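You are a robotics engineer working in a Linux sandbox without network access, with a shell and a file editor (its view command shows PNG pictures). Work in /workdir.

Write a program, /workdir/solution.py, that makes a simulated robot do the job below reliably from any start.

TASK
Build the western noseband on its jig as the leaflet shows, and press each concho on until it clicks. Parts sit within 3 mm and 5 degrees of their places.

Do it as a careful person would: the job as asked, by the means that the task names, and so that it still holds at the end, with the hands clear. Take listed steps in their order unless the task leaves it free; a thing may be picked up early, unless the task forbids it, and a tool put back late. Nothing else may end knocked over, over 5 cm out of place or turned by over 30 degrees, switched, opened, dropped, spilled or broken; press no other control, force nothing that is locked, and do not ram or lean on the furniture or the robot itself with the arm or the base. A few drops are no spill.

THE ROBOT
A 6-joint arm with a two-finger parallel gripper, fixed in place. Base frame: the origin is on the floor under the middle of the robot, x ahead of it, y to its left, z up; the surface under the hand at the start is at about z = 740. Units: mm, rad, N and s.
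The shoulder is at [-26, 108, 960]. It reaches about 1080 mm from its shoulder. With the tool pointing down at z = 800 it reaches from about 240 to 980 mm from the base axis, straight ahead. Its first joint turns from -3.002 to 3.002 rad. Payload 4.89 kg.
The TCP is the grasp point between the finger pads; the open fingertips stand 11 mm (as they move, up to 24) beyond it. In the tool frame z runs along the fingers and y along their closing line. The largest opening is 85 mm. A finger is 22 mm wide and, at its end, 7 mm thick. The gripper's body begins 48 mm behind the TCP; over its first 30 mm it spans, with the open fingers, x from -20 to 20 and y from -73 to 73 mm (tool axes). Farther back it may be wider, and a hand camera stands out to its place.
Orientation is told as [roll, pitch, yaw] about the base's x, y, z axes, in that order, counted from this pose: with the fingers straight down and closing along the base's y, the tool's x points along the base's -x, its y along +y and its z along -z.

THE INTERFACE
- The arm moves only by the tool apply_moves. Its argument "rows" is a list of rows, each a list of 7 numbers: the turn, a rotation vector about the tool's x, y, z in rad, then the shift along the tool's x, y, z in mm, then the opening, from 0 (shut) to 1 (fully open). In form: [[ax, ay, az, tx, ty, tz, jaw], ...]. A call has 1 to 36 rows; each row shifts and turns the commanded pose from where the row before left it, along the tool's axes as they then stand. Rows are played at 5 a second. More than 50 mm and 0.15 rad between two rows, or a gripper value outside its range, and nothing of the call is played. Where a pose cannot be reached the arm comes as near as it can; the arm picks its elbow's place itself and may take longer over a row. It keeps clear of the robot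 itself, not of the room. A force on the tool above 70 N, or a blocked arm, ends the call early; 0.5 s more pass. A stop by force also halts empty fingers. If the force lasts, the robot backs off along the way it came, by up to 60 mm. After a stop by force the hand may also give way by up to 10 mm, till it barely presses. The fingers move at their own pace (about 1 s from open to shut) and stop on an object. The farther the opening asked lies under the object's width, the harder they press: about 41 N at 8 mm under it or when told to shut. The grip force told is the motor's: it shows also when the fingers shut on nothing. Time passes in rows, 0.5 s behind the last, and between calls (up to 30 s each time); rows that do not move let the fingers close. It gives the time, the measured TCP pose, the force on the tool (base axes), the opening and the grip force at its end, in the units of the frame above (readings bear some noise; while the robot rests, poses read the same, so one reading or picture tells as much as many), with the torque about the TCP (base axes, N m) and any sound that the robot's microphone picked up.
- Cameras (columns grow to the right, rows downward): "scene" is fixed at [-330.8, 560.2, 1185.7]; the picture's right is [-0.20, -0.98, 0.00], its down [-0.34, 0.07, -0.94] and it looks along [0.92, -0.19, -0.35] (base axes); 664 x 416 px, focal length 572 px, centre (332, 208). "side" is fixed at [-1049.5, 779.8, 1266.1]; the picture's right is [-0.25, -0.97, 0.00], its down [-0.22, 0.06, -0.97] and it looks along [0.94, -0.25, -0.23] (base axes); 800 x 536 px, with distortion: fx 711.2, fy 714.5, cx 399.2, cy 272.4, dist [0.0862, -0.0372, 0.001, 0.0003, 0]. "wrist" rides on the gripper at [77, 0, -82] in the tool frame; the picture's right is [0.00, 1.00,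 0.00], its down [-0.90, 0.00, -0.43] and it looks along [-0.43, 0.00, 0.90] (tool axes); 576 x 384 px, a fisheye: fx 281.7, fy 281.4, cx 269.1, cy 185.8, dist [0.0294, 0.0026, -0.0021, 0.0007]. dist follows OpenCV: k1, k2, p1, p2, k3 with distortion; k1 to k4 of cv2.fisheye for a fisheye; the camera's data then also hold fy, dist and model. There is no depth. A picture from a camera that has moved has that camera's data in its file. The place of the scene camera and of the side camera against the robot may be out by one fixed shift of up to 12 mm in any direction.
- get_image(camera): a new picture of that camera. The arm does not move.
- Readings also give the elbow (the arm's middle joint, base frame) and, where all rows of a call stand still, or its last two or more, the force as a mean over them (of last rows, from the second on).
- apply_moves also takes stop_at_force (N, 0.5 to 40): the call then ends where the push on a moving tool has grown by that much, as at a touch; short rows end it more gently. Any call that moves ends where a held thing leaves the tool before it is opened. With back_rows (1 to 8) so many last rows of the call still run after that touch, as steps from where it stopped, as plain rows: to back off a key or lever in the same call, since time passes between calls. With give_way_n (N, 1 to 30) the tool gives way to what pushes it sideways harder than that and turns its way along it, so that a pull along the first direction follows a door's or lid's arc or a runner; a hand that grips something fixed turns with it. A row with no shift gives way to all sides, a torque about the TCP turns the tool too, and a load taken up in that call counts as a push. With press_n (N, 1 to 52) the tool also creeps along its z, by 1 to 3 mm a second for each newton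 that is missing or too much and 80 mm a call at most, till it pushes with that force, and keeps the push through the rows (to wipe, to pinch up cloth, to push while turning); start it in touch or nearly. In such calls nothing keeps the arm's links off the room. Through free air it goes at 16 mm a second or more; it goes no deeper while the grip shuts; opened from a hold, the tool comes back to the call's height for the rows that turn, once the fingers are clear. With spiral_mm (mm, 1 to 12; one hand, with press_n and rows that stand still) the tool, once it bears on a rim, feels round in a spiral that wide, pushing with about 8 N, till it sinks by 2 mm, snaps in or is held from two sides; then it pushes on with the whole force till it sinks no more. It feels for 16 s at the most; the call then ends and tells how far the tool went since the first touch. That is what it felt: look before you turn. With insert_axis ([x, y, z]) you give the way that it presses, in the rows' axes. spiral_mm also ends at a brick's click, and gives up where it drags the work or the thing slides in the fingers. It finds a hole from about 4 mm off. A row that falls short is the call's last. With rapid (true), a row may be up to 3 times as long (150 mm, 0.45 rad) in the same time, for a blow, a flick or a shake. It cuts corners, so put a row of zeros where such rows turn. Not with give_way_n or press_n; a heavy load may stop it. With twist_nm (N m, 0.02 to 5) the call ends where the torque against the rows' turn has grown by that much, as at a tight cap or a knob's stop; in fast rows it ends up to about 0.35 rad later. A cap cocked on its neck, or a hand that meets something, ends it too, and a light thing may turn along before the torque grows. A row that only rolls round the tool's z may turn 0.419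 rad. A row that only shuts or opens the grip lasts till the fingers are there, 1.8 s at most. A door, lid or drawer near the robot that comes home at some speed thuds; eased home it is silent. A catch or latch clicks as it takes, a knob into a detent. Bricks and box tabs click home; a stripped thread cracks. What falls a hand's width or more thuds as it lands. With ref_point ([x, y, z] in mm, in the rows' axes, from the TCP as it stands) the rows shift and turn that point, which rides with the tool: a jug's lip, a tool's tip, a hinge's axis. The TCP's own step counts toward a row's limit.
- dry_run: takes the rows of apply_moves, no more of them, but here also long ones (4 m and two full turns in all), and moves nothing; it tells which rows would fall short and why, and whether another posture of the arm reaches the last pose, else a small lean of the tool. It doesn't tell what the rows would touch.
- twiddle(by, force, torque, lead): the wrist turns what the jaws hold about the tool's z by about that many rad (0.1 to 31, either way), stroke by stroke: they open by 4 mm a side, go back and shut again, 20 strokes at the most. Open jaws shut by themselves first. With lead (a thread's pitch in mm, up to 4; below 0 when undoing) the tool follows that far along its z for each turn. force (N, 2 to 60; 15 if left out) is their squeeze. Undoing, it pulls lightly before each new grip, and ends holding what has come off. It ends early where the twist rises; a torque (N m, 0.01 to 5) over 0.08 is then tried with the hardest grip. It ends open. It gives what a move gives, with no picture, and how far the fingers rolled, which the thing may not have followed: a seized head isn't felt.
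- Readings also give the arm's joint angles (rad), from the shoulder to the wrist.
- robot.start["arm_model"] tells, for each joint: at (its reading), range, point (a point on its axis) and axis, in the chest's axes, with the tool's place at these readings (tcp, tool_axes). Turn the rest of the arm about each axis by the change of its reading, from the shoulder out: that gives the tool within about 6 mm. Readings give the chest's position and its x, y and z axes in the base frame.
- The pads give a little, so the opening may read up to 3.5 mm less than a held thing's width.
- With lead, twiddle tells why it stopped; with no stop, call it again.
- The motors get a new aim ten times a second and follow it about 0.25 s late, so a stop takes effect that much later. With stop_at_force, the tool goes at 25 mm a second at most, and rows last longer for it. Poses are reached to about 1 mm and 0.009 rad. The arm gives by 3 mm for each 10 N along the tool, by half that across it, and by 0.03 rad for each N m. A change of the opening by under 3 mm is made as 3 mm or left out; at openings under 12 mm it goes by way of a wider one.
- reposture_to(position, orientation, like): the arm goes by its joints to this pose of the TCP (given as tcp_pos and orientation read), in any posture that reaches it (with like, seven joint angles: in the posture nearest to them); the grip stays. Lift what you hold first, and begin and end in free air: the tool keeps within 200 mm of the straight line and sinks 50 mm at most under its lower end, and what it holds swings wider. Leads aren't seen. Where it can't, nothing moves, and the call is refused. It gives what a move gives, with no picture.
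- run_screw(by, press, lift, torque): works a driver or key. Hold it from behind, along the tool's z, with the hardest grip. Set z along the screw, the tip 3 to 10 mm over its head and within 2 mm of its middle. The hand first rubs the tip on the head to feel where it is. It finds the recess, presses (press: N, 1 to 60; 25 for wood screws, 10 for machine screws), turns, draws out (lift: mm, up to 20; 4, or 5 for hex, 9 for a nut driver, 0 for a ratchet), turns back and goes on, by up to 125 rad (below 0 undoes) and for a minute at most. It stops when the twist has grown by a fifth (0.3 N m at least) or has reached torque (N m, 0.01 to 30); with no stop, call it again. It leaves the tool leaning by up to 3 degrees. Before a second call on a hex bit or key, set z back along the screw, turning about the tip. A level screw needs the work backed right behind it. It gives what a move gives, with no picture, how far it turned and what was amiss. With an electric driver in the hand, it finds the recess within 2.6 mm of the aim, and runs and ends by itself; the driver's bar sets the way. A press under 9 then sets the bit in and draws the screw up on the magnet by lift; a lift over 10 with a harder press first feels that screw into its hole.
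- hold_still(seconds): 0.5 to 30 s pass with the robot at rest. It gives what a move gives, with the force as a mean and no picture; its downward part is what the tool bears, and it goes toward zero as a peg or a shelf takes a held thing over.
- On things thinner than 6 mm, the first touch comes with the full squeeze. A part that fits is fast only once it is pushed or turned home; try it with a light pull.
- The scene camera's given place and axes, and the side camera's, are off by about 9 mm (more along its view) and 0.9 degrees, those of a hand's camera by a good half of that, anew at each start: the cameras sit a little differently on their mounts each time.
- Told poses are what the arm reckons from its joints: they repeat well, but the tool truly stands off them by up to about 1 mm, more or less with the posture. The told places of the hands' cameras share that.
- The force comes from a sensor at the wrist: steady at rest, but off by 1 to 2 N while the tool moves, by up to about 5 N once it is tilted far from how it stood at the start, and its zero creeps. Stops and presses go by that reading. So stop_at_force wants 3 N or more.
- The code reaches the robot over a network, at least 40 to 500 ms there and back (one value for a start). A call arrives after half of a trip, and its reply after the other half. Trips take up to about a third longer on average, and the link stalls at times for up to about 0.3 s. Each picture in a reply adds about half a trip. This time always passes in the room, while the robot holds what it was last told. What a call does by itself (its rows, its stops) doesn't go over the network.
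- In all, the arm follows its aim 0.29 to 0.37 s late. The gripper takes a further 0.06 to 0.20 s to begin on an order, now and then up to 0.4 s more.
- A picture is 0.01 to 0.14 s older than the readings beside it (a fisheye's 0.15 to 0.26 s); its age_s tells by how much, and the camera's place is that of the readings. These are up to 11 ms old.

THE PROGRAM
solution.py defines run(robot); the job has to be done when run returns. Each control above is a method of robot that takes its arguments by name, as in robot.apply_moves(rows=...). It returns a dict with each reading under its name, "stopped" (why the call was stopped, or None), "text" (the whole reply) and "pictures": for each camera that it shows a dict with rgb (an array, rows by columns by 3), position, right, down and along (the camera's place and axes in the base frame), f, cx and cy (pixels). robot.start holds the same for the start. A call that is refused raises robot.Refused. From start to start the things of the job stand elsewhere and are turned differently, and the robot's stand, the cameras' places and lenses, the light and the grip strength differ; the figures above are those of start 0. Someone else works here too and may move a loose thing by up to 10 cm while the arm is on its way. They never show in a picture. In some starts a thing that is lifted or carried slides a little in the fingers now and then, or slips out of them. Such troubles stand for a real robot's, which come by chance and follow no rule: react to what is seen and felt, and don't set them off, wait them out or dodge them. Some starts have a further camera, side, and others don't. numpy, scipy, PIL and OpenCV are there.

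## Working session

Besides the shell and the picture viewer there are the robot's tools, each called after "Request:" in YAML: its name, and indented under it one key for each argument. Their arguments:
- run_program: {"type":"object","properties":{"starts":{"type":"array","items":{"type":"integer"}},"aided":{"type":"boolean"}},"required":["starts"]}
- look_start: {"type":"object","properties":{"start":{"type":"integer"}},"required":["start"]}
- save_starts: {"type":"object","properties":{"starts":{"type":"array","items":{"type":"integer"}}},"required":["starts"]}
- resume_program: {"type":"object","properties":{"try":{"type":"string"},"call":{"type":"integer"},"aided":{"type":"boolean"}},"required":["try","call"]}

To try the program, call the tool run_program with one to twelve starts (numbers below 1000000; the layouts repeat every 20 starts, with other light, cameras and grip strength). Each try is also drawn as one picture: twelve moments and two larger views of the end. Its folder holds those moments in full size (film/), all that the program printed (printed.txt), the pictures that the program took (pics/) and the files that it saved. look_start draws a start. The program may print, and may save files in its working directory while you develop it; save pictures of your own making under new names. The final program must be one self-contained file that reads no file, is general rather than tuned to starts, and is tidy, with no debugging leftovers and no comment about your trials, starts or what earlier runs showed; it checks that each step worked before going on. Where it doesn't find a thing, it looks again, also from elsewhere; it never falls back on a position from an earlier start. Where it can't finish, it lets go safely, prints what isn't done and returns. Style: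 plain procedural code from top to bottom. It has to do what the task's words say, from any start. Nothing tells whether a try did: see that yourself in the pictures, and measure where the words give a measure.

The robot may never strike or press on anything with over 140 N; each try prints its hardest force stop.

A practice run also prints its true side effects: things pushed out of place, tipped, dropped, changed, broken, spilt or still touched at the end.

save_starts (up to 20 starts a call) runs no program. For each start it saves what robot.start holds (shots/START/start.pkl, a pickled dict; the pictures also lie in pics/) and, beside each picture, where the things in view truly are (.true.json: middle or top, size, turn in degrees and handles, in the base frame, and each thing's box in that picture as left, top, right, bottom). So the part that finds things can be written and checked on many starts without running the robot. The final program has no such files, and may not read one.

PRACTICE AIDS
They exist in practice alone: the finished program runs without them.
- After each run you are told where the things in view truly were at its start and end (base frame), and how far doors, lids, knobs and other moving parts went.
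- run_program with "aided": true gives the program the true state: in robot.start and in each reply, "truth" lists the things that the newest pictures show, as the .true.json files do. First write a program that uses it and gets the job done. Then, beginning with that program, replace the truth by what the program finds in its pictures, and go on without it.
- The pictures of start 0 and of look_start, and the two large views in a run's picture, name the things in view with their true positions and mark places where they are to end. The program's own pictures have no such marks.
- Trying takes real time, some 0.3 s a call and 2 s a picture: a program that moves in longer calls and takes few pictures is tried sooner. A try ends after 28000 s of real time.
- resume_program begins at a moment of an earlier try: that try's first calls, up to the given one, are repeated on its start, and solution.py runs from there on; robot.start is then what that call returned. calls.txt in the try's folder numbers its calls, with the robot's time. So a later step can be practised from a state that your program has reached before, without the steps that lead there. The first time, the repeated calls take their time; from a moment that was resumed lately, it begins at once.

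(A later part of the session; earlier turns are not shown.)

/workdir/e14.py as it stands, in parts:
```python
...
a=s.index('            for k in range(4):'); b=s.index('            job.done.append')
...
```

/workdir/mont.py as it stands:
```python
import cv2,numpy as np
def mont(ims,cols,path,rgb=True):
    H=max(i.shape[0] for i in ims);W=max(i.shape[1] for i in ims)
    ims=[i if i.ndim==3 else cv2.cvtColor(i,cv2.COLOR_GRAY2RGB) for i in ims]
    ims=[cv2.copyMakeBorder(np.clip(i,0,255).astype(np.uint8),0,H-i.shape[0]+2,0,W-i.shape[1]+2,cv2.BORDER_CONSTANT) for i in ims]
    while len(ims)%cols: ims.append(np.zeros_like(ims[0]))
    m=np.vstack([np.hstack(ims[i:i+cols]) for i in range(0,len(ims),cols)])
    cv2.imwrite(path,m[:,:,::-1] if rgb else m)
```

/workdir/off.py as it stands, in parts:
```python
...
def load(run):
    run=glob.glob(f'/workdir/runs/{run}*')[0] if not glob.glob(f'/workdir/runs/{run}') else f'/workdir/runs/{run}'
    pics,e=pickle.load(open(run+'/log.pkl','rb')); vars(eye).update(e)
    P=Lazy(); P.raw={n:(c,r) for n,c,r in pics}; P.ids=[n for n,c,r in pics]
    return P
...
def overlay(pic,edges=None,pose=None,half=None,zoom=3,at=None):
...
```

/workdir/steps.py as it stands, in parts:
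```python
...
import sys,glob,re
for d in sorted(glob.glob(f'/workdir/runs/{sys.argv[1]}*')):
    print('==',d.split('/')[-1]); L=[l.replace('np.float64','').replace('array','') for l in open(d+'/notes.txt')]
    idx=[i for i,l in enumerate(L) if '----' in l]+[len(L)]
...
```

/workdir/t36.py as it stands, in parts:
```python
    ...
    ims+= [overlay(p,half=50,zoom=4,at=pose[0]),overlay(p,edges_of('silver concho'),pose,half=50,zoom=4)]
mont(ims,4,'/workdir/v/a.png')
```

Request:
run_program:
  starts: [191,192,193,194,195,196,197,199,202,203,204,208]

```text
start 191: the program ran to its end; ended at 1097 s after 628 calls; force stops 0; side effects: none; picture: runs/050_start191/film.png
truly, at the start (base frame, mm): noseband jig middle [605.0, 350.0, 750.0], turned -45.0 degrees; rivet post middle [212.0, 467.0, 750.0], turned -65.0 degrees; rivet post middle [257.0, 427.0, 752.0], turned -115.0 degrees; rivet post middle [312.0, 473.0, 759.0], turned -9.0 degrees; rivet post middle [191.0, 515.0, 759.0], turned 115.0 degrees; rivet post middle [290.0, 396.0, 750.0], turned -171.0 degrees; black backing strap middle [448.0, 624.0, 760.0], turned -45.0 degrees; tan stitched strap middle [870.0, 164.0, 760.0], turned -45.0 degrees; turquoise diamond middle [809.0, 103.0, 759.0], turned -45.0 degrees; black rosette middle [322.0, 629.0, 759.0], turned -45.0 degrees; black rosette middle [740.0, 173.0, 759.0], turned -45.0 degrees; red rosette middle [387.0, 564.0, 759.0], turned -45.0 degrees; red rosette middle [878.0, 34.0, 759.0], turned -45.0 degrees; natural rosette middle [452.0, 499.0, 759.0], turned -45.0 degrees; dee clip middle [295.0, 545.0, 761.0], turned -45.0 degrees; dee clip middle [373.0, 467.0, 761.0], turned -45.0 degrees
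truly, at the end (base frame, mm): noseband jig middle [605.0, 350.0, 750.0], turned -45.0 degrees; rivet post middle [563.0, 392.0, 767.0], turned -98.0 degrees; rivet post middle [605.0, 349.0, 767.0], turned 122.0 degrees; rivet post middle [648.0, 308.0, 767.0], turned -58.0 degrees; rivet post middle [525.0, 429.0, 767.0], turned 80.0 degrees; rivet post middle [685.0, 271.0, 767.0], turned 152.0 degrees; black backing strap middle [605.0, 350.0, 762.0], turned -45.0 degrees; tan stitched strap middle [605.0, 350.0, 765.0], turned -45.0 degrees; turquoise diamond middle [605.0, 350.0, 768.0], turned 135.0 degrees; black rosette middle [647.0, 308.0, 768.0], turned -143.0 degrees; black rosette middle [563.0, 392.0, 768.0], turned -103.0 degrees; red rosette middle [563.0, 393.0, 771.0], turned -164.0 degrees; red rosette middle [647.0, 308.0, 771.0], turned -105.0 degrees; natural rosette middle [605.0, 350.0, 771.0], turned -145.0 degrees; dee clip middle [696.0, 260.0, 770.0], turned -45.0 degrees; dee clip middle [514.0, 440.0, 770.0], turned 136.0 degrees
post: the part slipped out of the fingers
The noseband is complete.

start 192: the program ran to its end; ended at 1075 s after 618 calls; force stops 0; side effects: none; picture: runs/050_start192/film.png
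truly, at the start (base frame, mm): noseband jig middle [553.0, 499.0, 750.0], turned -125.0 degrees; rivet post middle [139.0, 673.0, 745.0], turned -49.0 degrees; rivet post middle [219.0, 638.0, 759.0], turned 51.0 degrees; rivet post middle [373.0, 588.0, 759.0], turned -161.0 degrees; rivet post middle [218.0, 709.0, 759.0], turned -53.0 degrees; rivet post middle [234.0, 580.0, 745.0], turned -165.0 degrees; black backing strap middle [412.0, 801.0, 760.0], turned -45.0 degrees; tan stitched strap middle [841.0, 337.0, 760.0], turned -47.0 degrees; turquoise diamond middle [777.0, 279.0, 759.0], turned -47.0 degrees; black rosette middle [286.0, 805.0, 759.0], turned -45.0 degrees; black rosette middle [711.0, 351.0, 759.0], turned -47.0 degrees; red rosette middle [351.0, 740.0, 759.0], turned -45.0 degrees; red rosette middle [844.0, 207.0, 759.0], turned -47.0 degrees; natural rosette middle [416.0, 675.0, 759.0], turned -45.0 degrees; dee clip middle [260.0, 722.0, 761.0], turned -45.0 degrees; dee clip middle [337.0, 644.0, 761.0], turned -45.0 degrees
truly, at the end (base frame, mm): noseband jig middle [553.0, 499.0, 750.0], turned -125.0 degrees; rivet post middle [618.0, 591.0, 767.0], turned -136.0 degrees; rivet post middle [554.0, 500.0, 767.0], turned 22.0 degrees; rivet post middle [489.0, 408.0, 767.0], turned 180.0 degrees; rivet post middle [588.0, 549.0, 767.0], turned -90.0 degrees; rivet post middle [519.0, 450.0, 767.0], turned -46.0 degrees; black backing strap middle [553.0, 500.0, 762.0], turned -125.0 degrees; tan stitched strap middle [554.0, 499.0, 765.0], turned -125.0 degrees; turquoise diamond middle [554.0, 500.0, 768.0], turned -125.0 degrees; black rosette middle [519.0, 450.0, 768.0], turned -44.0 degrees; black rosette middle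 [588.0, 549.0, 768.0], turned -27.0 degrees; red rosette middle [519.0, 451.0, 771.0], turned -63.0 degrees; red rosette middle [588.0, 549.0, 771.0], turned -27.0 degrees; natural rosette middle [553.0, 500.0, 771.0], turned -64.0 degrees; dee clip middle [480.0, 395.0, 770.0], turned -125.0 degrees; dee clip middle [626.0, 604.0, 770.0], turned 55.0 degrees
The noseband is complete.

start 193: the program ran to its end; ended at 1233 s after 672 calls; force stops 0; side effects: none; picture: runs/050_start193/film.png
truly, at the start (base frame, mm): noseband jig middle [543.0, 371.0, 750.0], turned -133.0 degrees; rivet post middle [161.0, 617.0, 759.0], turned 104.0 degrees; rivet post middle [233.0, 477.0, 759.0], turned -115.0 degrees; rivet post middle [166.0, 509.0, 745.0], turned 124.0 degrees; rivet post middle [141.0, 539.0, 750.0], turned -178.0 degrees; rivet post middle [194.0, 578.0, 759.0], turned -91.0 degrees; black backing strap middle [377.0, 695.0, 760.0], turned -45.0 degrees; tan stitched strap middle [778.0, 258.0, 760.0], turned -47.0 degrees; turquoise diamond middle [715.0, 199.0, 759.0], turned -47.0 degrees; black rosette middle [251.0, 699.0, 759.0], turned -45.0 degrees; black rosette middle [648.0, 270.0, 759.0], turned -47.0 degrees; red rosette middle [316.0, 634.0, 759.0], turned -45.0 degrees; red rosette middle [782.0, 127.0, 759.0], turned -47.0 degrees; natural rosette middle [381.0, 569.0, 759.0], turned -45.0 degrees; dee clip middle [224.0, 616.0, 761.0], turned -45.0 degrees; dee clip middle [302.0, 538.0, 761.0], turned -45.0 degrees
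truly, at the end (base frame, mm): noseband jig middle [543.0, 371.0, 750.0], turned -133.0 degrees; rivet post middle [620.0, 453.0, 767.0], turned 58.0 degrees; rivet post middle [468.0, 288.0, 767.0], turned -144.0 degrees; rivet post middle [543.0, 370.0, 767.0], turned 59.0 degrees; rivet post middle [585.0, 414.0, 767.0], turned 142.0 degrees; rivet post middle [502.0, 326.0, 767.0], turned -136.0 degrees; black backing strap middle [544.0, 370.0, 762.0], turned -133.0 degrees; tan stitched strap middle [544.0, 370.0, 765.0], turned -133.0 degrees; turquoise diamond middle [543.0, 370.0, 768.0], turned -133.0 degrees; black rosette middle [503.0, 326.0, 768.0], turned -95.0 degrees; black rosette middle [584.0, 414.0, 768.0], turned -33.0 degrees; red rosette middle [584.0, 414.0, 771.0], turned -70.0 degrees; red rosette middle [503.0, 326.0, 771.0], turned -11.0 degrees; natural rosette middle [543.0, 370.0, 771.0], turned -51.0 degrees; dee clip middle [458.0, 277.0, 770.0], turned -131.0 degrees; dee clip middle [631.0, 463.0, 770.0], turned 44.0 degrees
star concho: the fingers missed the part
silver concho: the part slipped out of the fingers
brass concho: the fingers missed the part
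The noseband is complete.

start 194: the program ran to its end; ended at 1084 s after 554 calls; force stops 0; side effects: none; picture: runs/050_start194/film.png
truly, at the start (base frame, mm): noseband jig middle [569.0, 456.0, 750.0], turned -45.0 degrees; rivet post middle [202.0, 694.0, 759.0], turned 152.0 degrees; rivet post middle [185.0, 619.0, 759.0], turned -9.0 degrees; rivet post middle [284.0, 598.0, 759.0], turned -106.0 degrees; rivet post middle [213.0, 538.0, 750.0], turned -33.0 degrees; rivet post middle [327.0, 513.0, 759.0], turned -157.0 degrees; black backing strap middle [412.0, 730.0, 760.0], turned -45.0 degrees; tan stitched strap middle [859.0, 266.0, 760.0], turned -47.0 degrees; turquoise diamond middle [795.0, 208.0, 759.0], turned -47.0 degrees; black rosette middle [286.0, 735.0, 759.0], turned -45.0 degrees; black rosette middle [729.0, 280.0, 759.0], turned -47.0 degrees; red rosette middle [351.0, 670.0, 759.0], turned -45.0 degrees; red rosette middle [862.0, 135.0, 759.0], turned -47.0 degrees; natural rosette middle [416.0, 605.0, 759.0], turned -45.0 degrees; dee clip middle [260.0, 651.0, 761.0], turned -45.0 degrees; dee clip middle [337.0, 573.0, 761.0], turned -45.0 degrees
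truly, at the end (base frame, mm): noseband jig middle [569.0, 456.0, 750.0], turned -45.0 degrees; rivet post middle [527.0, 499.0, 767.0], turned 122.0 degrees; rivet post middle [490.0, 536.0, 767.0], turned -35.0 degrees; rivet post middle [612.0, 414.0, 767.0], turned -138.0 degrees; rivet post middle [569.0, 456.0, 767.0], turned -64.0 degrees; rivet post middle [649.0, 377.0, 767.0], turned 173.0 degrees; black backing strap middle [569.0, 457.0, 762.0], turned -45.0 degrees; tan stitched strap middle [569.0, 456.0, 765.0], turned -45.0 degrees; turquoise diamond middle [569.0, 456.0, 768.0], turned 134.0 degrees; black rosette middle [612.0, 414.0, 768.0], turned -143.0 degrees; black rosette middle [527.0, 499.0, 768.0], turned 53.0 degrees; red rosette middle [527.0, 499.0, 771.0], turned 37.0 degrees; red rosette middle [612.0, 414.0, 771.0], turned -86.0 degrees; natural rosette middle [569.0, 456.0, 771.0], turned -165.0 degrees; dee clip middle [479.0, 547.0, 770.0], turned 135.0 degrees; dee clip middle [659.0, 367.0, 770.0], turned -45.0 degrees
The noseband is complete.

start 195: the program ran to its end; ended at 1242 s after 639 calls; force stops 0; side effects: none; picture: runs/050_start195/film.png
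truly, at the start (base frame, mm): noseband jig middle [564.0, 404.0, 750.0], turned -135.0 degrees; rivet post middle [153.0, 711.0, 759.0], turned 115.0 degrees; rivet post middle [95.0, 659.0, 752.0], turned -43.0 degrees; rivet post middle [245.0, 566.0, 759.0], turned -125.0 degrees; rivet post middle [336.0, 535.0, 759.0], turned 127.0 degrees; rivet post middle [247.0, 629.0, 759.0], turned 26.0 degrees; black backing strap middle [377.0, 766.0, 760.0], turned -45.0 degrees; tan stitched strap middle [806.0, 307.0, 760.0], turned -45.0 degrees; turquoise diamond middle [746.0, 246.0, 759.0], turned -45.0 degrees; black rosette middle [251.0, 770.0, 759.0], turned -45.0 degrees; black rosette middle [676.0, 315.0, 759.0], turned -45.0 degrees; red rosette middle [316.0, 705.0, 759.0], turned -45.0 degrees; red rosette middle [815.0, 177.0, 759.0], turned -45.0 degrees; natural rosette middle [381.0, 640.0, 759.0], turned -45.0 degrees; dee clip middle [224.0, 686.0, 761.0], turned -45.0 degrees; dee clip middle [302.0, 609.0, 761.0], turned -45.0 degrees
truly, at the end (base frame, mm): noseband jig middle [564.0, 404.0, 750.0], turned -135.0 degrees; rivet post middle [607.0, 446.0, 767.0], turned 73.0 degrees; rivet post middle [644.0, 483.0, 767.0], turned -144.0 degrees; rivet post middle [522.0, 362.0, 767.0], turned -158.0 degrees; rivet post middle [485.0, 325.0, 767.0], turned 101.0 degrees; rivet post middle [564.0, 404.0, 767.0], turned -11.0 degrees; black backing strap middle [564.0, 404.0, 762.0], turned 45.0 degrees; tan stitched strap middle [564.0, 404.0, 765.0], turned 45.0 degrees; turquoise diamond middle [565.0, 404.0, 768.0], turned 44.0 degrees; black rosette middle [521.0, 361.0, 768.0], turned -96.0 degrees; black rosette middle [607.0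, 446.0, 768.0], turned -35.0 degrees; red rosette middle [521.0, 362.0, 771.0], turned -54.0 degrees; red rosette middle [608.0, 446.0, 771.0], turned 3.0 degrees; natural rosette middle [564.0, 404.0, 771.0], turned -55.0 degrees; dee clip middle [473.0, 314.0, 770.0], turned -136.0 degrees; dee clip middle [655.0, 493.0, 770.0], turned 44.0 degrees
diamond: the part slipped out of the fingers
brass concho: the part slipped out of the fingers
The noseband is complete.

start 196: the program ran to its end; ended at 1448 s after 862 calls; force stops 0; side effects: none; picture: runs/050_start196/film.png
truly, at the start (base frame, mm): noseband jig middle [675.0, 491.0, 750.0], turned -45.0 degrees; rivet post middle [273.0, 608.0, 745.0], turned -49.0 degrees; rivet post middle [304.0, 714.0, 759.0], turned -111.0 degrees; rivet post middle [417.0, 482.0, 750.0], turned 129.0 degrees; rivet post middle [319.0, 648.0, 759.0], turned -15.0 degrees; rivet post middle [346.0, 598.0, 759.0], turned -55.0 degrees; black backing strap middle [518.0, 766.0, 760.0], turned -45.0 degrees; tan stitched strap middle [950.0, 310.0, 760.0], turned -46.0 degrees; turquoise diamond middle [888.0, 250.0, 759.0], turned -46.0 degrees; black rosette middle [392.0, 770.0, 759.0], turned -45.0 degrees; black rosette middle [820.0, 321.0, 759.0], turned -46.0 degrees; red rosette middle [457.0, 705.0, 759.0], turned -45.0 degrees; red rosette middle [956.0, 179.0, 759.0], turned -46.0 degrees; natural rosette middle [523.0, 640.0, 759.0], turned -45.0 degrees; dee clip middle [366.0, 686.0, 761.0], turned -45.0 degrees; dee clip middle [443.0, 609.0, 761.0], turned -45.0 degrees
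truly, at the end (base frame, mm): noseband jig middle [675.0, 491.0, 750.0], turned -45.0 degrees; rivet post middle [633.0, 534.0, 767.0], turned -138.0 degrees; rivet post middle [597.0, 571.0, 767.0], turned -137.0 degrees; rivet post middle [755.0, 412.0, 767.0], turned 103.0 degrees; rivet post middle [675.0, 491.0, 767.0], turned -45.0 degrees; rivet post middle [718.0, 449.0, 767.0], turned -85.0 degrees; black backing strap middle [676.0, 491.0, 762.0], turned -45.0 degrees; tan stitched strap middle [676.0, 492.0, 765.0], turned -45.0 degrees; turquoise diamond middle [675.0, 491.0, 768.0], turned 135.0 degrees; black rosette middle [718.0, 449.0, 768.0], turned -146.0 degrees; black rosette middle [633.0, 534.0, 768.0], turned -126.0 degrees; red rosette middle [634.0, 534.0, 771.0], turned -144.0 degrees; red rosette middle [718.0, 449.0, 771.0], turned -86.0 degrees; natural rosette middle [675.0, 492.0, 771.0], turned -125.0 degrees; dee clip middle [765.0, 401.0, 770.0], turned -47.0 degrees; dee clip middle [586.0, 582.0, 770.0], turned 136.0 degrees
dee clip: the part slipped out of the fingers
star concho: the fingers missed the part
silver concho: the fingers missed the part
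brass concho: the part slipped out of the fingers
brass concho: the fingers missed the part
brass concho: the fingers missed the part
The noseband is complete.

start 197: the program ran to its end; ended at 1075 s after 594 calls; force stops 0; side effects: none; picture: runs/050_start197/film.png
truly, at the start (base frame, mm): noseband jig middle [499.0, 527.0, 750.0], turned -45.0 degrees; rivet post middle [139.0, 698.0, 759.0], turned 66.0 degrees; rivet post middle [139.0, 642.0, 759.0], turned -121.0 degrees; rivet post middle [89.0, 687.0, 759.0], turned -13.0 degrees; rivet post middle [221.0, 627.0, 759.0], turned 145.0 degrees; rivet post middle [162.0, 593.0, 750.0], turned -29.0 degrees; black backing strap middle [342.0, 801.0, 760.0], turned -45.0 degrees; tan stitched strap middle [779.0, 334.0, 760.0], turned -47.0 degrees; turquoise diamond middle [717.0, 275.0, 759.0], turned -47.0 degrees; black rosette middle [216.0, 805.0, 759.0], turned -45.0 degrees; black rosette middle [650.0, 346.0, 759.0], turned -47.0 degrees; red rosette middle [281.0, 740.0, 759.0], turned -45.0 degrees; red rosette middle [784.0, 203.0, 759.0], turned -47.0 degrees; natural rosette middle [346.0, 675.0, 759.0], turned -45.0 degrees; dee clip middle [189.0, 722.0, 761.0], turned -45.0 degrees; dee clip middle [267.0, 644.0, 761.0], turned -45.0 degrees
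truly, at the end (base frame, mm): noseband jig middle [499.0, 527.0, 750.0], turned -45.0 degrees; rivet post middle [456.0, 570.0, 767.0], turned 38.0 degrees; rivet post middle [499.0, 527.0, 767.0], turned -154.0 degrees; rivet post middle [420.0, 607.0, 767.0], turned -41.0 degrees; rivet post middle [578.0, 447.0, 767.0], turned 110.0 degrees; rivet post middle [541.0, 485.0, 767.0], turned -66.0 degrees; black backing strap middle [499.0, 527.0, 762.0], turned -45.0 degrees; tan stitched strap middle [499.0, 527.0, 765.0], turned -45.0 degrees; turquoise diamond middle [498.0, 527.0, 768.0], turned -44.0 degrees; black rosette middle [541.0, 485.0, 768.0], turned 175.0 degrees; black rosette middle [456.0, 570.0, 768.0], turned 54.0 degrees; red rosette middle [541.0, 485.0, 771.0], turned 17.0 degrees; red rosette middle [456.0, 570.0, 771.0], turned 54.0 degrees; natural rosette middle [499.0, 528.0, 771.0], turned 37.0 degrees; dee clip middle [409.0, 617.0, 770.0], turned 137.0 degrees; dee clip middle [589.0, 437.0, 770.0], turned -45.0 degrees
The noseband is complete.

start 199: the program ran to its end; ended at 1076 s after 578 calls; force stops 0; side effects: none; picture: runs/050_start199/film.png
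truly, at the start (base frame, mm): noseband jig middle [605.0, 421.0, 750.0], turned -45.0 degrees; rivet post middle [308.0, 553.0, 759.0], turned -140.0 degrees; rivet post middle [248.0, 547.0, 759.0], turned 41.0 degrees; rivet post middle [179.0, 580.0, 750.0], turned -31.0 degrees; rivet post middle [313.0, 462.0, 759.0], turned -152.0 degrees; rivet post middle [349.0, 443.0, 759.0], turned 161.0 degrees; black backing strap middle [448.0, 695.0, 760.0], turned -45.0 degrees; tan stitched strap middle [881.0, 244.0, 760.0], turned -46.0 degrees; turquoise diamond middle [820.0, 184.0, 759.0], turned -46.0 degrees; black rosette middle [322.0, 699.0, 759.0], turned -45.0 degrees; black rosette middle [751.0, 254.0, 759.0], turned -46.0 degrees; red rosette middle [387.0, 634.0, 759.0], turned -45.0 degrees; red rosette middle [888.0, 113.0, 759.0], turned -46.0 degrees; natural rosette middle [452.0, 569.0, 759.0], turned -45.0 degrees; dee clip middle [295.0, 616.0, 761.0], turned -45.0 degrees; dee clip middle [373.0, 538.0, 761.0], turned -45.0 degrees
truly, at the end (base frame, mm): noseband jig middle [605.0, 421.0, 750.0], turned -45.0 degrees; rivet post middle [605.0, 421.0, 767.0], turned -169.0 degrees; rivet post middle [563.0, 463.0, 767.0], turned 13.0 degrees; rivet post middle [526.0, 501.0, 767.0], turned -62.0 degrees; rivet post middle [647.0, 378.0, 767.0], turned 180.0 degrees; rivet post middle [684.0, 341.0, 767.0], turned 134.0 degrees; black backing strap middle [605.0, 421.0, 762.0], turned -45.0 degrees; tan stitched strap middle [605.0, 421.0, 765.0], turned -45.0 degrees; turquoise diamond middle [606.0, 421.0, 768.0], turned 133.0 degrees; black rosette middle [647.0, 378.0, 768.0], turned -164.0 degrees; black rosette middle [563.0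, 464.0, 768.0], turned -126.0 degrees; red rosette middle [563.0, 463.0, 771.0], turned -164.0 degrees; red rosette middle [647.0, 378.0, 771.0], turned -104.0 degrees; natural rosette middle [605.0, 421.0, 771.0], turned -144.0 degrees; dee clip middle [515.0, 512.0, 770.0], turned 134.0 degrees; dee clip middle [694.0, 330.0, 770.0], turned -46.0 degrees
The noseband is complete.

start 202: the program ran to its end; ended at 1136 s after 608 calls; force stops 0; side effects: none; picture: runs/050_start202/film.png
truly, at the start (base frame, mm): noseband jig middle [593.0, 501.0, 750.0], turned 36.0 degrees; rivet post middle [244.0, 640.0, 745.0], turned 148.0 degrees; rivet post middle [224.0, 726.0, 759.0], turned 28.0 degrees; rivet post middle [331.0, 560.0, 750.0], turned 18.0 degrees; rivet post middle [317.0, 649.0, 759.0], turned -172.0 degrees; rivet post middle [289.0, 701.0, 759.0], turned -147.0 degrees; black backing strap middle [448.0, 837.0, 760.0], turned -45.0 degrees; tan stitched strap middle [854.0, 405.0, 760.0], turned -44.0 degrees; turquoise diamond middle [794.0, 343.0, 759.0], turned -44.0 degrees; black rosette middle [322.0, 841.0, 759.0], turned -45.0 degrees; black rosette middle [724.0, 412.0, 759.0], turned -44.0 degrees; red rosette middle [387.0, 776.0, 759.0], turned -45.0 degrees; red rosette middle [865.0, 275.0, 759.0], turned -44.0 degrees; natural rosette middle [452.0, 711.0, 759.0], turned -45.0 degrees; dee clip middle [295.0, 757.0, 761.0], turned -45.0 degrees; dee clip middle [373.0, 679.0, 761.0], turned -45.0 degrees
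truly, at the end (base frame, mm): noseband jig middle [593.0, 501.0, 750.0], turned 36.0 degrees; rivet post middle [545.0, 465.0, 767.0], turned -2.0 degrees; rivet post middle [502.0, 435.0, 767.0], turned -4.0 degrees; rivet post middle [683.0, 567.0, 767.0], turned -3.0 degrees; rivet post middle [642.0, 536.0, 767.0], turned 161.0 degrees; rivet post middle [593.0, 501.0, 767.0], turned -176.0 degrees; black backing strap middle [593.0, 501.0, 762.0], turned 36.0 degrees; tan stitched strap middle [593.0, 501.0, 765.0], turned 36.0 degrees; turquoise diamond middle [593.0, 500.0, 768.0], turned 35.0 degrees; black rosette middle [642.0, 536.0, 768.0], turned -82.0 degrees; black rosette middle [545.0, 465.0, 768.0], turned -24.0 degrees; red rosette middle [545.0, 466.0, 771.0], turned -62.0 degrees; red rosette middle [642.0, 536.0, 771.0], turned -46.0 degrees; natural rosette middle [593.0, 501.0, 771.0], turned -63.0 degrees; dee clip middle [696.0, 577.0, 770.0], turned 34.0 degrees; dee clip middle [490.0, 426.0, 770.0], turned -144.0 degrees
The noseband is complete.

start 203: the program ran to its end; ended at 1017 s after 622 calls; force stops 0; side effects: none; picture: runs/050_start203/film.png
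truly, at the start (base frame, mm): noseband jig middle [668.0, 351.0, 750.0], turned -115.0 degrees; rivet post middle [322.0, 500.0, 750.0], turned -70.0 degrees; rivet post middle [367.0, 443.0, 745.0], turned -72.0 degrees; rivet post middle [272.0, 605.0, 759.0], turned -113.0 degrees; rivet post middle [470.0, 468.0, 759.0], turned 143.0 degrees; rivet post middle [412.0, 496.0, 759.0], turned -80.0 degrees; black backing strap middle [518.0, 695.0, 760.0], turned -45.0 degrees; tan stitched strap middle [950.0, 264.0, 760.0], turned -45.0 degrees; turquoise diamond middle [889.0, 203.0, 759.0], turned -45.0 degrees; black rosette middle [392.0, 699.0, 759.0], turned -45.0 degrees; black rosette middle [820.0, 272.0, 759.0], turned -45.0 degrees; red rosette middle [458.0, 634.0, 759.0], turned -45.0 degrees; red rosette middle [958.0, 134.0, 759.0], turned -45.0 degrees; natural rosette middle [523.0, 569.0, 759.0], turned -45.0 degrees; dee clip middle [366.0, 616.0, 761.0], turned -45.0 degrees; dee clip middle [443.0, 538.0, 761.0], turned -45.0 degrees
truly, at the end (base frame, mm): noseband jig middle [668.0, 351.0, 750.0], turned -115.0 degrees; rivet post middle [693.0, 405.0, 767.0], turned -99.0 degrees; rivet post middle [643.0, 297.0, 767.0], turned -107.0 degrees; rivet post middle [715.0, 453.0, 767.0], turned -149.0 degrees; rivet post middle [620.0, 250.0, 767.0], turned 121.0 degrees; rivet post middle [668.0, 351.0, 767.0], turned -104.0 degrees; black backing strap middle [668.0, 351.0, 762.0], turned -115.0 degrees; tan stitched strap middle [668.0, 351.0, 765.0], turned -115.0 degrees; turquoise diamond middle [669.0, 351.0, 768.0], turned -115.0 degrees; black rosette middle [643.0, 297.0, 768.0], turned -34.0 degrees; black rosette middle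 [694.0, 405.0, 768.0], turned 5.0 degrees; red rosette middle [694.0, 405.0, 771.0], turned -33.0 degrees; red rosette middle [643.0, 297.0, 771.0], turned 26.0 degrees; natural rosette middle [668.0, 351.0, 771.0], turned -16.0 degrees; dee clip middle [614.0, 236.0, 770.0], turned -116.0 degrees; dee clip middle [722.0, 466.0, 770.0], turned 66.0 degrees
post: the part slipped out of the fingers
The noseband is complete.

start 204: the program ran to its end; ended at 1352 s after 634 calls; force stops 0; side effects: none; picture: runs/050_start204/film.png
truly, at the start (base frame, mm): noseband jig middle [596.0, 383.0, 750.0], turned 51.0 degrees; rivet post middle [154.0, 589.0, 745.0], turned 78.0 degrees; rivet post middle [361.0, 515.0, 759.0], turned 33.0 degrees; rivet post middle [248.0, 498.0, 745.0], turned 77.0 degrees; rivet post middle [211.0, 672.0, 759.0], turned -140.0 degrees; rivet post middle [279.0, 593.0, 759.0], turned -164.0 degrees; black backing strap middle [412.0, 730.0, 760.0], turned -45.0 degrees; tan stitched strap middle [840.0, 274.0, 760.0], turned -45.0 degrees; turquoise diamond middle [779.0, 214.0, 759.0], turned -45.0 degrees; black rosette middle [286.0, 735.0, 759.0], turned -45.0 degrees; black rosette middle [710.0, 283.0, 759.0], turned -45.0 degrees; red rosette middle [351.0, 670.0, 759.0], turned -45.0 degrees; red rosette middle [849.0, 144.0, 759.0], turned -45.0 degrees; natural rosette middle [416.0, 605.0, 759.0], turned -45.0 degrees; dee clip middle [260.0, 651.0, 761.0], turned -45.0 degrees; dee clip middle [337.0, 573.0, 761.0], turned -45.0 degrees
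truly, at the end (base frame, mm): noseband jig middle [596.0, 383.0, 750.0], turned 51.0 degrees; rivet post middle [527.0, 295.0, 767.0], turned 97.0 degrees; rivet post middle [667.0, 470.0, 767.0], turned 13.0 degrees; rivet post middle [634.0, 429.0, 767.0], turned 101.0 degrees; rivet post middle [559.0, 336.0, 767.0], turned 176.0 degrees; rivet post middle [597.0, 383.0, 767.0], turned 162.0 degrees; black backing strap middle [597.0, 382.0, 762.0], turned -129.0 degrees; tan stitched strap middle [596.0, 383.0, 765.0], turned -129.0 degrees; turquoise diamond middle [597.0, 383.0, 768.0], turned -129.0 degrees; black rosette middle [635.0, 430.0, 768.0], turned -47.0 degrees; black rosette middle [559.0, 336.0, 768.0], turned -30.0 degrees; red rosette middle [559.0, 336.0, 771.0], turned -48.0 degrees; red rosette middle [635.0, 429.0, 771.0], turned 12.0 degrees; natural rosette middle [597.0, 383.0, 771.0], turned -69.0 degrees; dee clip middle [676.0, 482.0, 770.0], turned 54.0 degrees; dee clip middle [518.0, 283.0, 770.0], turned -129.0 degrees
silver concho: the part slipped out of the fingers
The noseband is complete.

start 208: the program ran to its end; ended at 1178 s after 607 calls; force stops 0; side effects: none; picture: runs/050_start208/film.png
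truly, at the start (base frame, mm): noseband jig middle [661.0, 483.0, 750.0], turned 46.0 degrees; rivet post middle [260.0, 624.0, 745.0], turned -47.0 degrees; rivet post middle [201.0, 691.0, 750.0], turned 57.0 degrees; rivet post middle [285.0, 708.0, 759.0], turned -153.0 degrees; rivet post middle [288.0, 605.0, 750.0], turned 52.0 degrees; rivet post middle [394.0, 541.0, 759.0], turned 23.0 degrees; black backing strap middle [483.0, 801.0, 760.0], turned -45.0 degrees; tan stitched strap middle [917.0, 335.0, 760.0], turned -43.0 degrees; turquoise diamond middle [858.0, 273.0, 759.0], turned -43.0 degrees; black rosette middle [357.0, 805.0, 759.0], turned -45.0 degrees; black rosette middle [787.0, 340.0, 759.0], turned -43.0 degrees; red rosette middle [422.0, 740.0, 759.0], turned -45.0 degrees; red rosette middle [929.0, 205.0, 759.0], turned -43.0 degrees; natural rosette middle [487.0, 675.0, 759.0], turned -45.0 degrees; dee clip middle [330.0, 722.0, 761.0], turned -45.0 degrees; dee clip middle [408.0, 644.0, 761.0], turned -45.0 degrees
truly, at the end (base frame, mm): noseband jig middle [661.0, 483.0, 750.0], turned 46.0 degrees; rivet post middle [661.0, 483.0, 767.0], turned -142.0 degrees; rivet post middle [584.0, 403.0, 767.0], turned 16.0 degrees; rivet post middle [620.0, 440.0, 767.0], turned 171.0 degrees; rivet post middle [704.0, 526.0, 767.0], turned 23.0 degrees; rivet post middle [740.0, 563.0, 767.0], turned 6.0 degrees; black backing strap middle [662.0, 483.0, 762.0], turned -135.0 degrees; tan stitched strap middle [662.0, 484.0, 765.0], turned 46.0 degrees; turquoise diamond middle [662.0, 484.0, 768.0], turned 46.0 degrees; black rosette middle [704.0, 526.0, 768.0], turned -73.0 degrees; black rosette middle [620.0, 440.0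, 768.0], turned -35.0 degrees; red rosette middle [620.0, 440.0, 771.0], turned -52.0 degrees; red rosette middle [704.0, 526.0, 771.0], turned -13.0 degrees; natural rosette middle [662.0, 483.0, 771.0], turned -73.0 degrees; dee clip middle [751.0, 574.0, 770.0], turned 46.0 degrees; dee clip middle [574.0, 392.0, 770.0], turned -133.0 degrees
The noseband is complete.
```

```bash
cd /workdir && python3 steps.py 050 | cut -c1-220; for s in 193 204 196 202; do echo == $s; sed 's/np.float64//g; s/array//g; s/  */ /g' runs/050_start$s/notes.txt | awk '/----/{on=($0~/dee/)} on||/check dee/{print}' | grep -E "seated|in hand|examine|down|check" | cut -c1-140; done
```

```text
== 050_start191
83 post 48 : z5L45 g UP z-0 g z17
131 post 39 : z9 g !slipped z9 g z17
== 050_start192
32 post 48 : z7L109 g UP z9 g z17
129 post 52 : z8L109 g UP z8 g z17
== 050_start193
79 post 50 : z5L113 g UP z8 g z16
447 star concho 55 : z16 g !missed z16 g z33 z32
502 silver concho 59 : z16 g !slipped z33 g z33 z32
622 brass concho 49 : z15 g !missed z7 g z33 z31
== 050_start194
== 050_start195
32 post 49 : z5L43 g UP z9 g z18
249 diamond 37 : z18 g !slipped z7L11 g z28
586 brass concho 52 : z16 g !slipped z8 g z35 z33
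== 050_start196
55 post 50 : z9L110 g UP z3 g z19
344 dee clip 44 : z21 g !slipped z12 g z30
468 star concho 53 : z20 g !missed z19 g z37 z36
521 silver concho 54 : z19 g !missed z20 g z37 z36
605 brass concho 182 : z19 g !slipped z23L145 g !missed z19L180 g UP z11L180 g UP x z9L180 g UP x z10L180 g UP z13L91 g UP z2 g z37 z36
787 brass concho 74 : z19 g !missed z17L32 g UP z2 g z37 z36
== 050_start197
== 050_start199
== 050_start202
56 post 48 : z9L109 g UP z9 g z17
== 050_start203
105 post 67 : z8L109 g UP z0 g !slipped z-0 g z18
== 050_start204
32 post 49 : z9L110 g UP z9 g z18
128 post 49 : z9L110 g UP z10 g z18
485 silver concho 53 : z17 g !slipped z10 g z35 z34
== 050_start208
79 post 49 : z8L110 g UP z9 g z17
== 193
[330] examine dee clip (([289.82, 548.99, 757.67]), (-45.5), (0.0)) 0.67 0.66
[339] in hand 0 [-1.44 0.13 -0.39] [ 0.04 -0.05 1.5 ] [0.63 0.6 0.62]
[341] down [-0.55 -0.12 -2.22]
[347] examine dee clip (([618.04, 451.66, 766. ]), (47.5), (0.0)) 0.63 0.81
[347] seated? [-0.63 -0.63 0.7 ] 0.86 0.00
[351] examine dee clip (([211.85, 626.25, 757.47]), (-45.6), (0.0)) 0.64 0.67
[360] in hand 0 [-1.53 0.18 -0.85] [ 0.03 -0.64 1.57] [0.62 0.63 0.64]
[363] down [-0.14 0.19 -3.04]
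[369] examine dee clip (([463.94, 289.29, 766.4 ]), (-132.6), (0.0)) 0.63 0.99
[369] seated? [ 0.41 -0.09 1.1 ] 0.69 0.00
[375] check dee clip [0.63] 0.75
[375] seated? [-0.32 -0.83 0.36] 0.37 0.00
[375] check black rosette [0.82] 1.00
[375] seated? [-0.55 0.41 -0.07] -1.35 0.00
[375] check diamond [0.68] 1.00
[375] seated? [-0.16 -0.55 1.32] -0.05 0.00
[375] check black rosette [0.79] 1.00
[375] seated? [-0.62 -0.25 -0.13] -1.87 0.00
[375] check dee clip [0.59] 0.73
[375] seated? [ 0.04 -0.14 0.12] 1.39 0.00
[447] check dee clip [0.65] 0.76
[447] check dee clip [0.64] 0.73
[502] check dee clip [0.63] 0.74
[502] check dee clip [0.61] 0.73
[561] check dee clip [0.63] 0.74
[561] check dee clip [0.59] 0.72
== 204
[334] examine dee clip (([326.02, 583.19, 759.63]), (-45.0), (0.0)) 0.68 0.66
[342] in hand 0 [-0.21 0.07 -0.61] [ 0.03 -0.18 -1.09] [0.67 0.66 0.72]
[344] down [-0.76 -0.28 -2.77]
[350] examine dee clip (([526.18, 294.29, 767.9 ]), (-129.0), (0.0)) 0.69 1.00
[350] seated? [-0.32 0.53 1.42] -0.38 0.00
[354] examine dee clip (([248.34, 661.3 , 759.15]), (-44.9), (0.0)) 0.72 0.66
[364] in hand 0 [-0.49 0.08 -0.3 ] [-0.01 -0.38 -0.25] [0.72 0.73 0.74]
[366] down [ 0.21 -0.32 -2.64]
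[372] examine dee clip (([665.19, 468.55, 767.36]), (52.1), (0.0)) 0.70 0.83
[372] seated? [-0.76 -0.27 0.89] 0.66 0.00
[378] check dee clip [0.76] 0.74
[378] seated? [0.18 0.79 0.74] -0.38 0.00
[378] check black rosette [0.83] 1.00
[378] seated? [ 0.2 -0.18 0.28] -1.40 0.00
[378] check diamond [0.71] 1.00
[378] seated? [-0.04 0.19 1.71] -0.42 0.00
[378] check black rosette [0.82] 1.00
[378] seated? [ 0.01 -0.83 0.38] 0.94 0.00
[378] check dee clip [0.73] 0.74
[378] seated? [-0.64 -0.58 0.32] 1.07 0.00
[450] check dee clip [0.76] 0.74
[450] check dee clip [0.69] 0.74
[538] check dee clip [0.77] 0.75
[538] check dee clip [0.72] 0.71
== 196
[324] examine dee clip (([433.43, 618.68, 761.05]), (-45.2), (0.0)) 0.63 0.65
[333] in hand 0 [-0.63 0.05 -0.44] [0.02 0.07 1.31] [0.72 0.72 0.7 ]
[338] down [-0.32 0.72 -1.27]
[344] examine dee clip (([596.47, 570.79, 770.06]), (135.4), (0.0)) 0.67 0.98
[344] seated? [ 0.88 -0.17 2.01] 0.65 0.00
[348] examine dee clip (([355.6 , 696.37, 761.36]), (-45.2), (0.0)) 0.72 0.65
[366] examine dee clip (([480.47, 607.68, 752.02]), (-45.8), (0.0)) 0.72 0.67
[374] in hand 0 [-0.02 0.05 0.17] [ 0. 0.34 -0.35] [0.74 0.74 0.75]
[376] down [-0.02 -0.3 -1.24]
[382] examine dee clip (([754.84, 411.29, 769.65]), (-45.5), (0.0)) 0.67 0.84
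[382] seated? [-0.11 0.24 1.6 ] -0.23 0.00
[388] check dee clip [0.69] 0.74
[388] seated? [ 0.68 -0.77 0.3 ] 1.16 0.00
[388] check black rosette [0.85] 1.00
[388] seated? [-0.67 -0.18 0.04] -0.81 0.00
[388] check diamond [0.84] 1.00
[388] seated? [ 0.44 -0.02 1.09] -0.05 0.00
[388] check black rosette [0.85] 1.00
[388] seated? [-0.09 0.7 0.4 ] -0.66 0.00
[388] check dee clip [0.64] 0.74
[388] seated? [-0.14 0.37 0.28] 0.04 0.00
[468] check dee clip [0.7] 0.74
[468] check dee clip [0.63] 0.74
[521] check dee clip [0.69] 0.74
[521] check dee clip [0.61] 0.74
[575] check dee clip [0.68] 0.74
[575] check dee clip [0.65] 0.73
[787] check dee clip [0.66] 0.74
== 202
[317] examine dee clip (([362.18, 689.52, 759.13]), (-45.1), (0.0)) 0.69 0.66
[326] in hand 0 [-0.49 0.06 -0.32] [-0. -0.22 0.39] [0.65 0.67 0.68]
[329] down [-0.44 -0.25 -2.82]
[335] examine dee clip (([502.43, 434.07, 767.58]), (-143.7), (0.0)) 0.66 0.99
[335] seated? [0.06 0.22 1.04] 0.38 0.00
[339] examine dee clip (([284.61, 767.36, 759.22]), (-45.3), (0.0)) 0.72 0.67
[349] in hand 0 [-0.3 0.02 -0.24] [ 0.03 -0.3 0.55] [0.77 0.77 0.78]
[354] down [ 0.36 -0.58 -2.64]
[360] examine dee clip (([682.91, 564.94, 767.74]), (37.0), (0.0)) 0.67 0.83
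[360] seated? [-1.12 -0.37 1.2 ] 1.05 0.00
[366] check dee clip [0.72] 0.74
[366] seated? [0.97 0.25 0.83] -0.08 0.00
[366] check black rosette [0.84] 1.00
[366] seated? [-0.13 -0.17 -0.06] -0.52 0.00
[366] check diamond [0.82] 1.00
[366] seated? [ 0.11 -0.63 0.92] -0.94 0.00
[366] check black rosette [0.85] 1.00
[366] seated? [-0.18 -0.32 -0.03] 1.44 0.00
[366] check dee clip [0.67] 0.76
[366] seated? [-0.78 -0.17 -0.05] 1.00 0.00
[443] check dee clip [0.72] 0.75
[443] check dee clip [0.67] 0.76
```

```bash
cd /workdir && cat > ends.py <<'EOF'
# ends.py RUNPREFIX : last wrist pictures of each run, side by side
from off import *
import os
ims=[]
for d in sorted(glob.glob(f'/workdir/runs/{sys.argv[1]}*')):
    P=load(os.path.basename(d)); im=overlay(P[P.ids[-1]],zoom=.62); cv2.putText(im,d[-3:],(60,14),0,.5,(0,255,255),1); ims.append(im)
mont(ims,4,'/workdir/v/a.png')
EOF
python3 ends.py 050; python3 -c "
from PIL import Image; print(Image.open('/workdir/runs/050_start196/film.png').size)"
```

```text
(1280, 1000)
```

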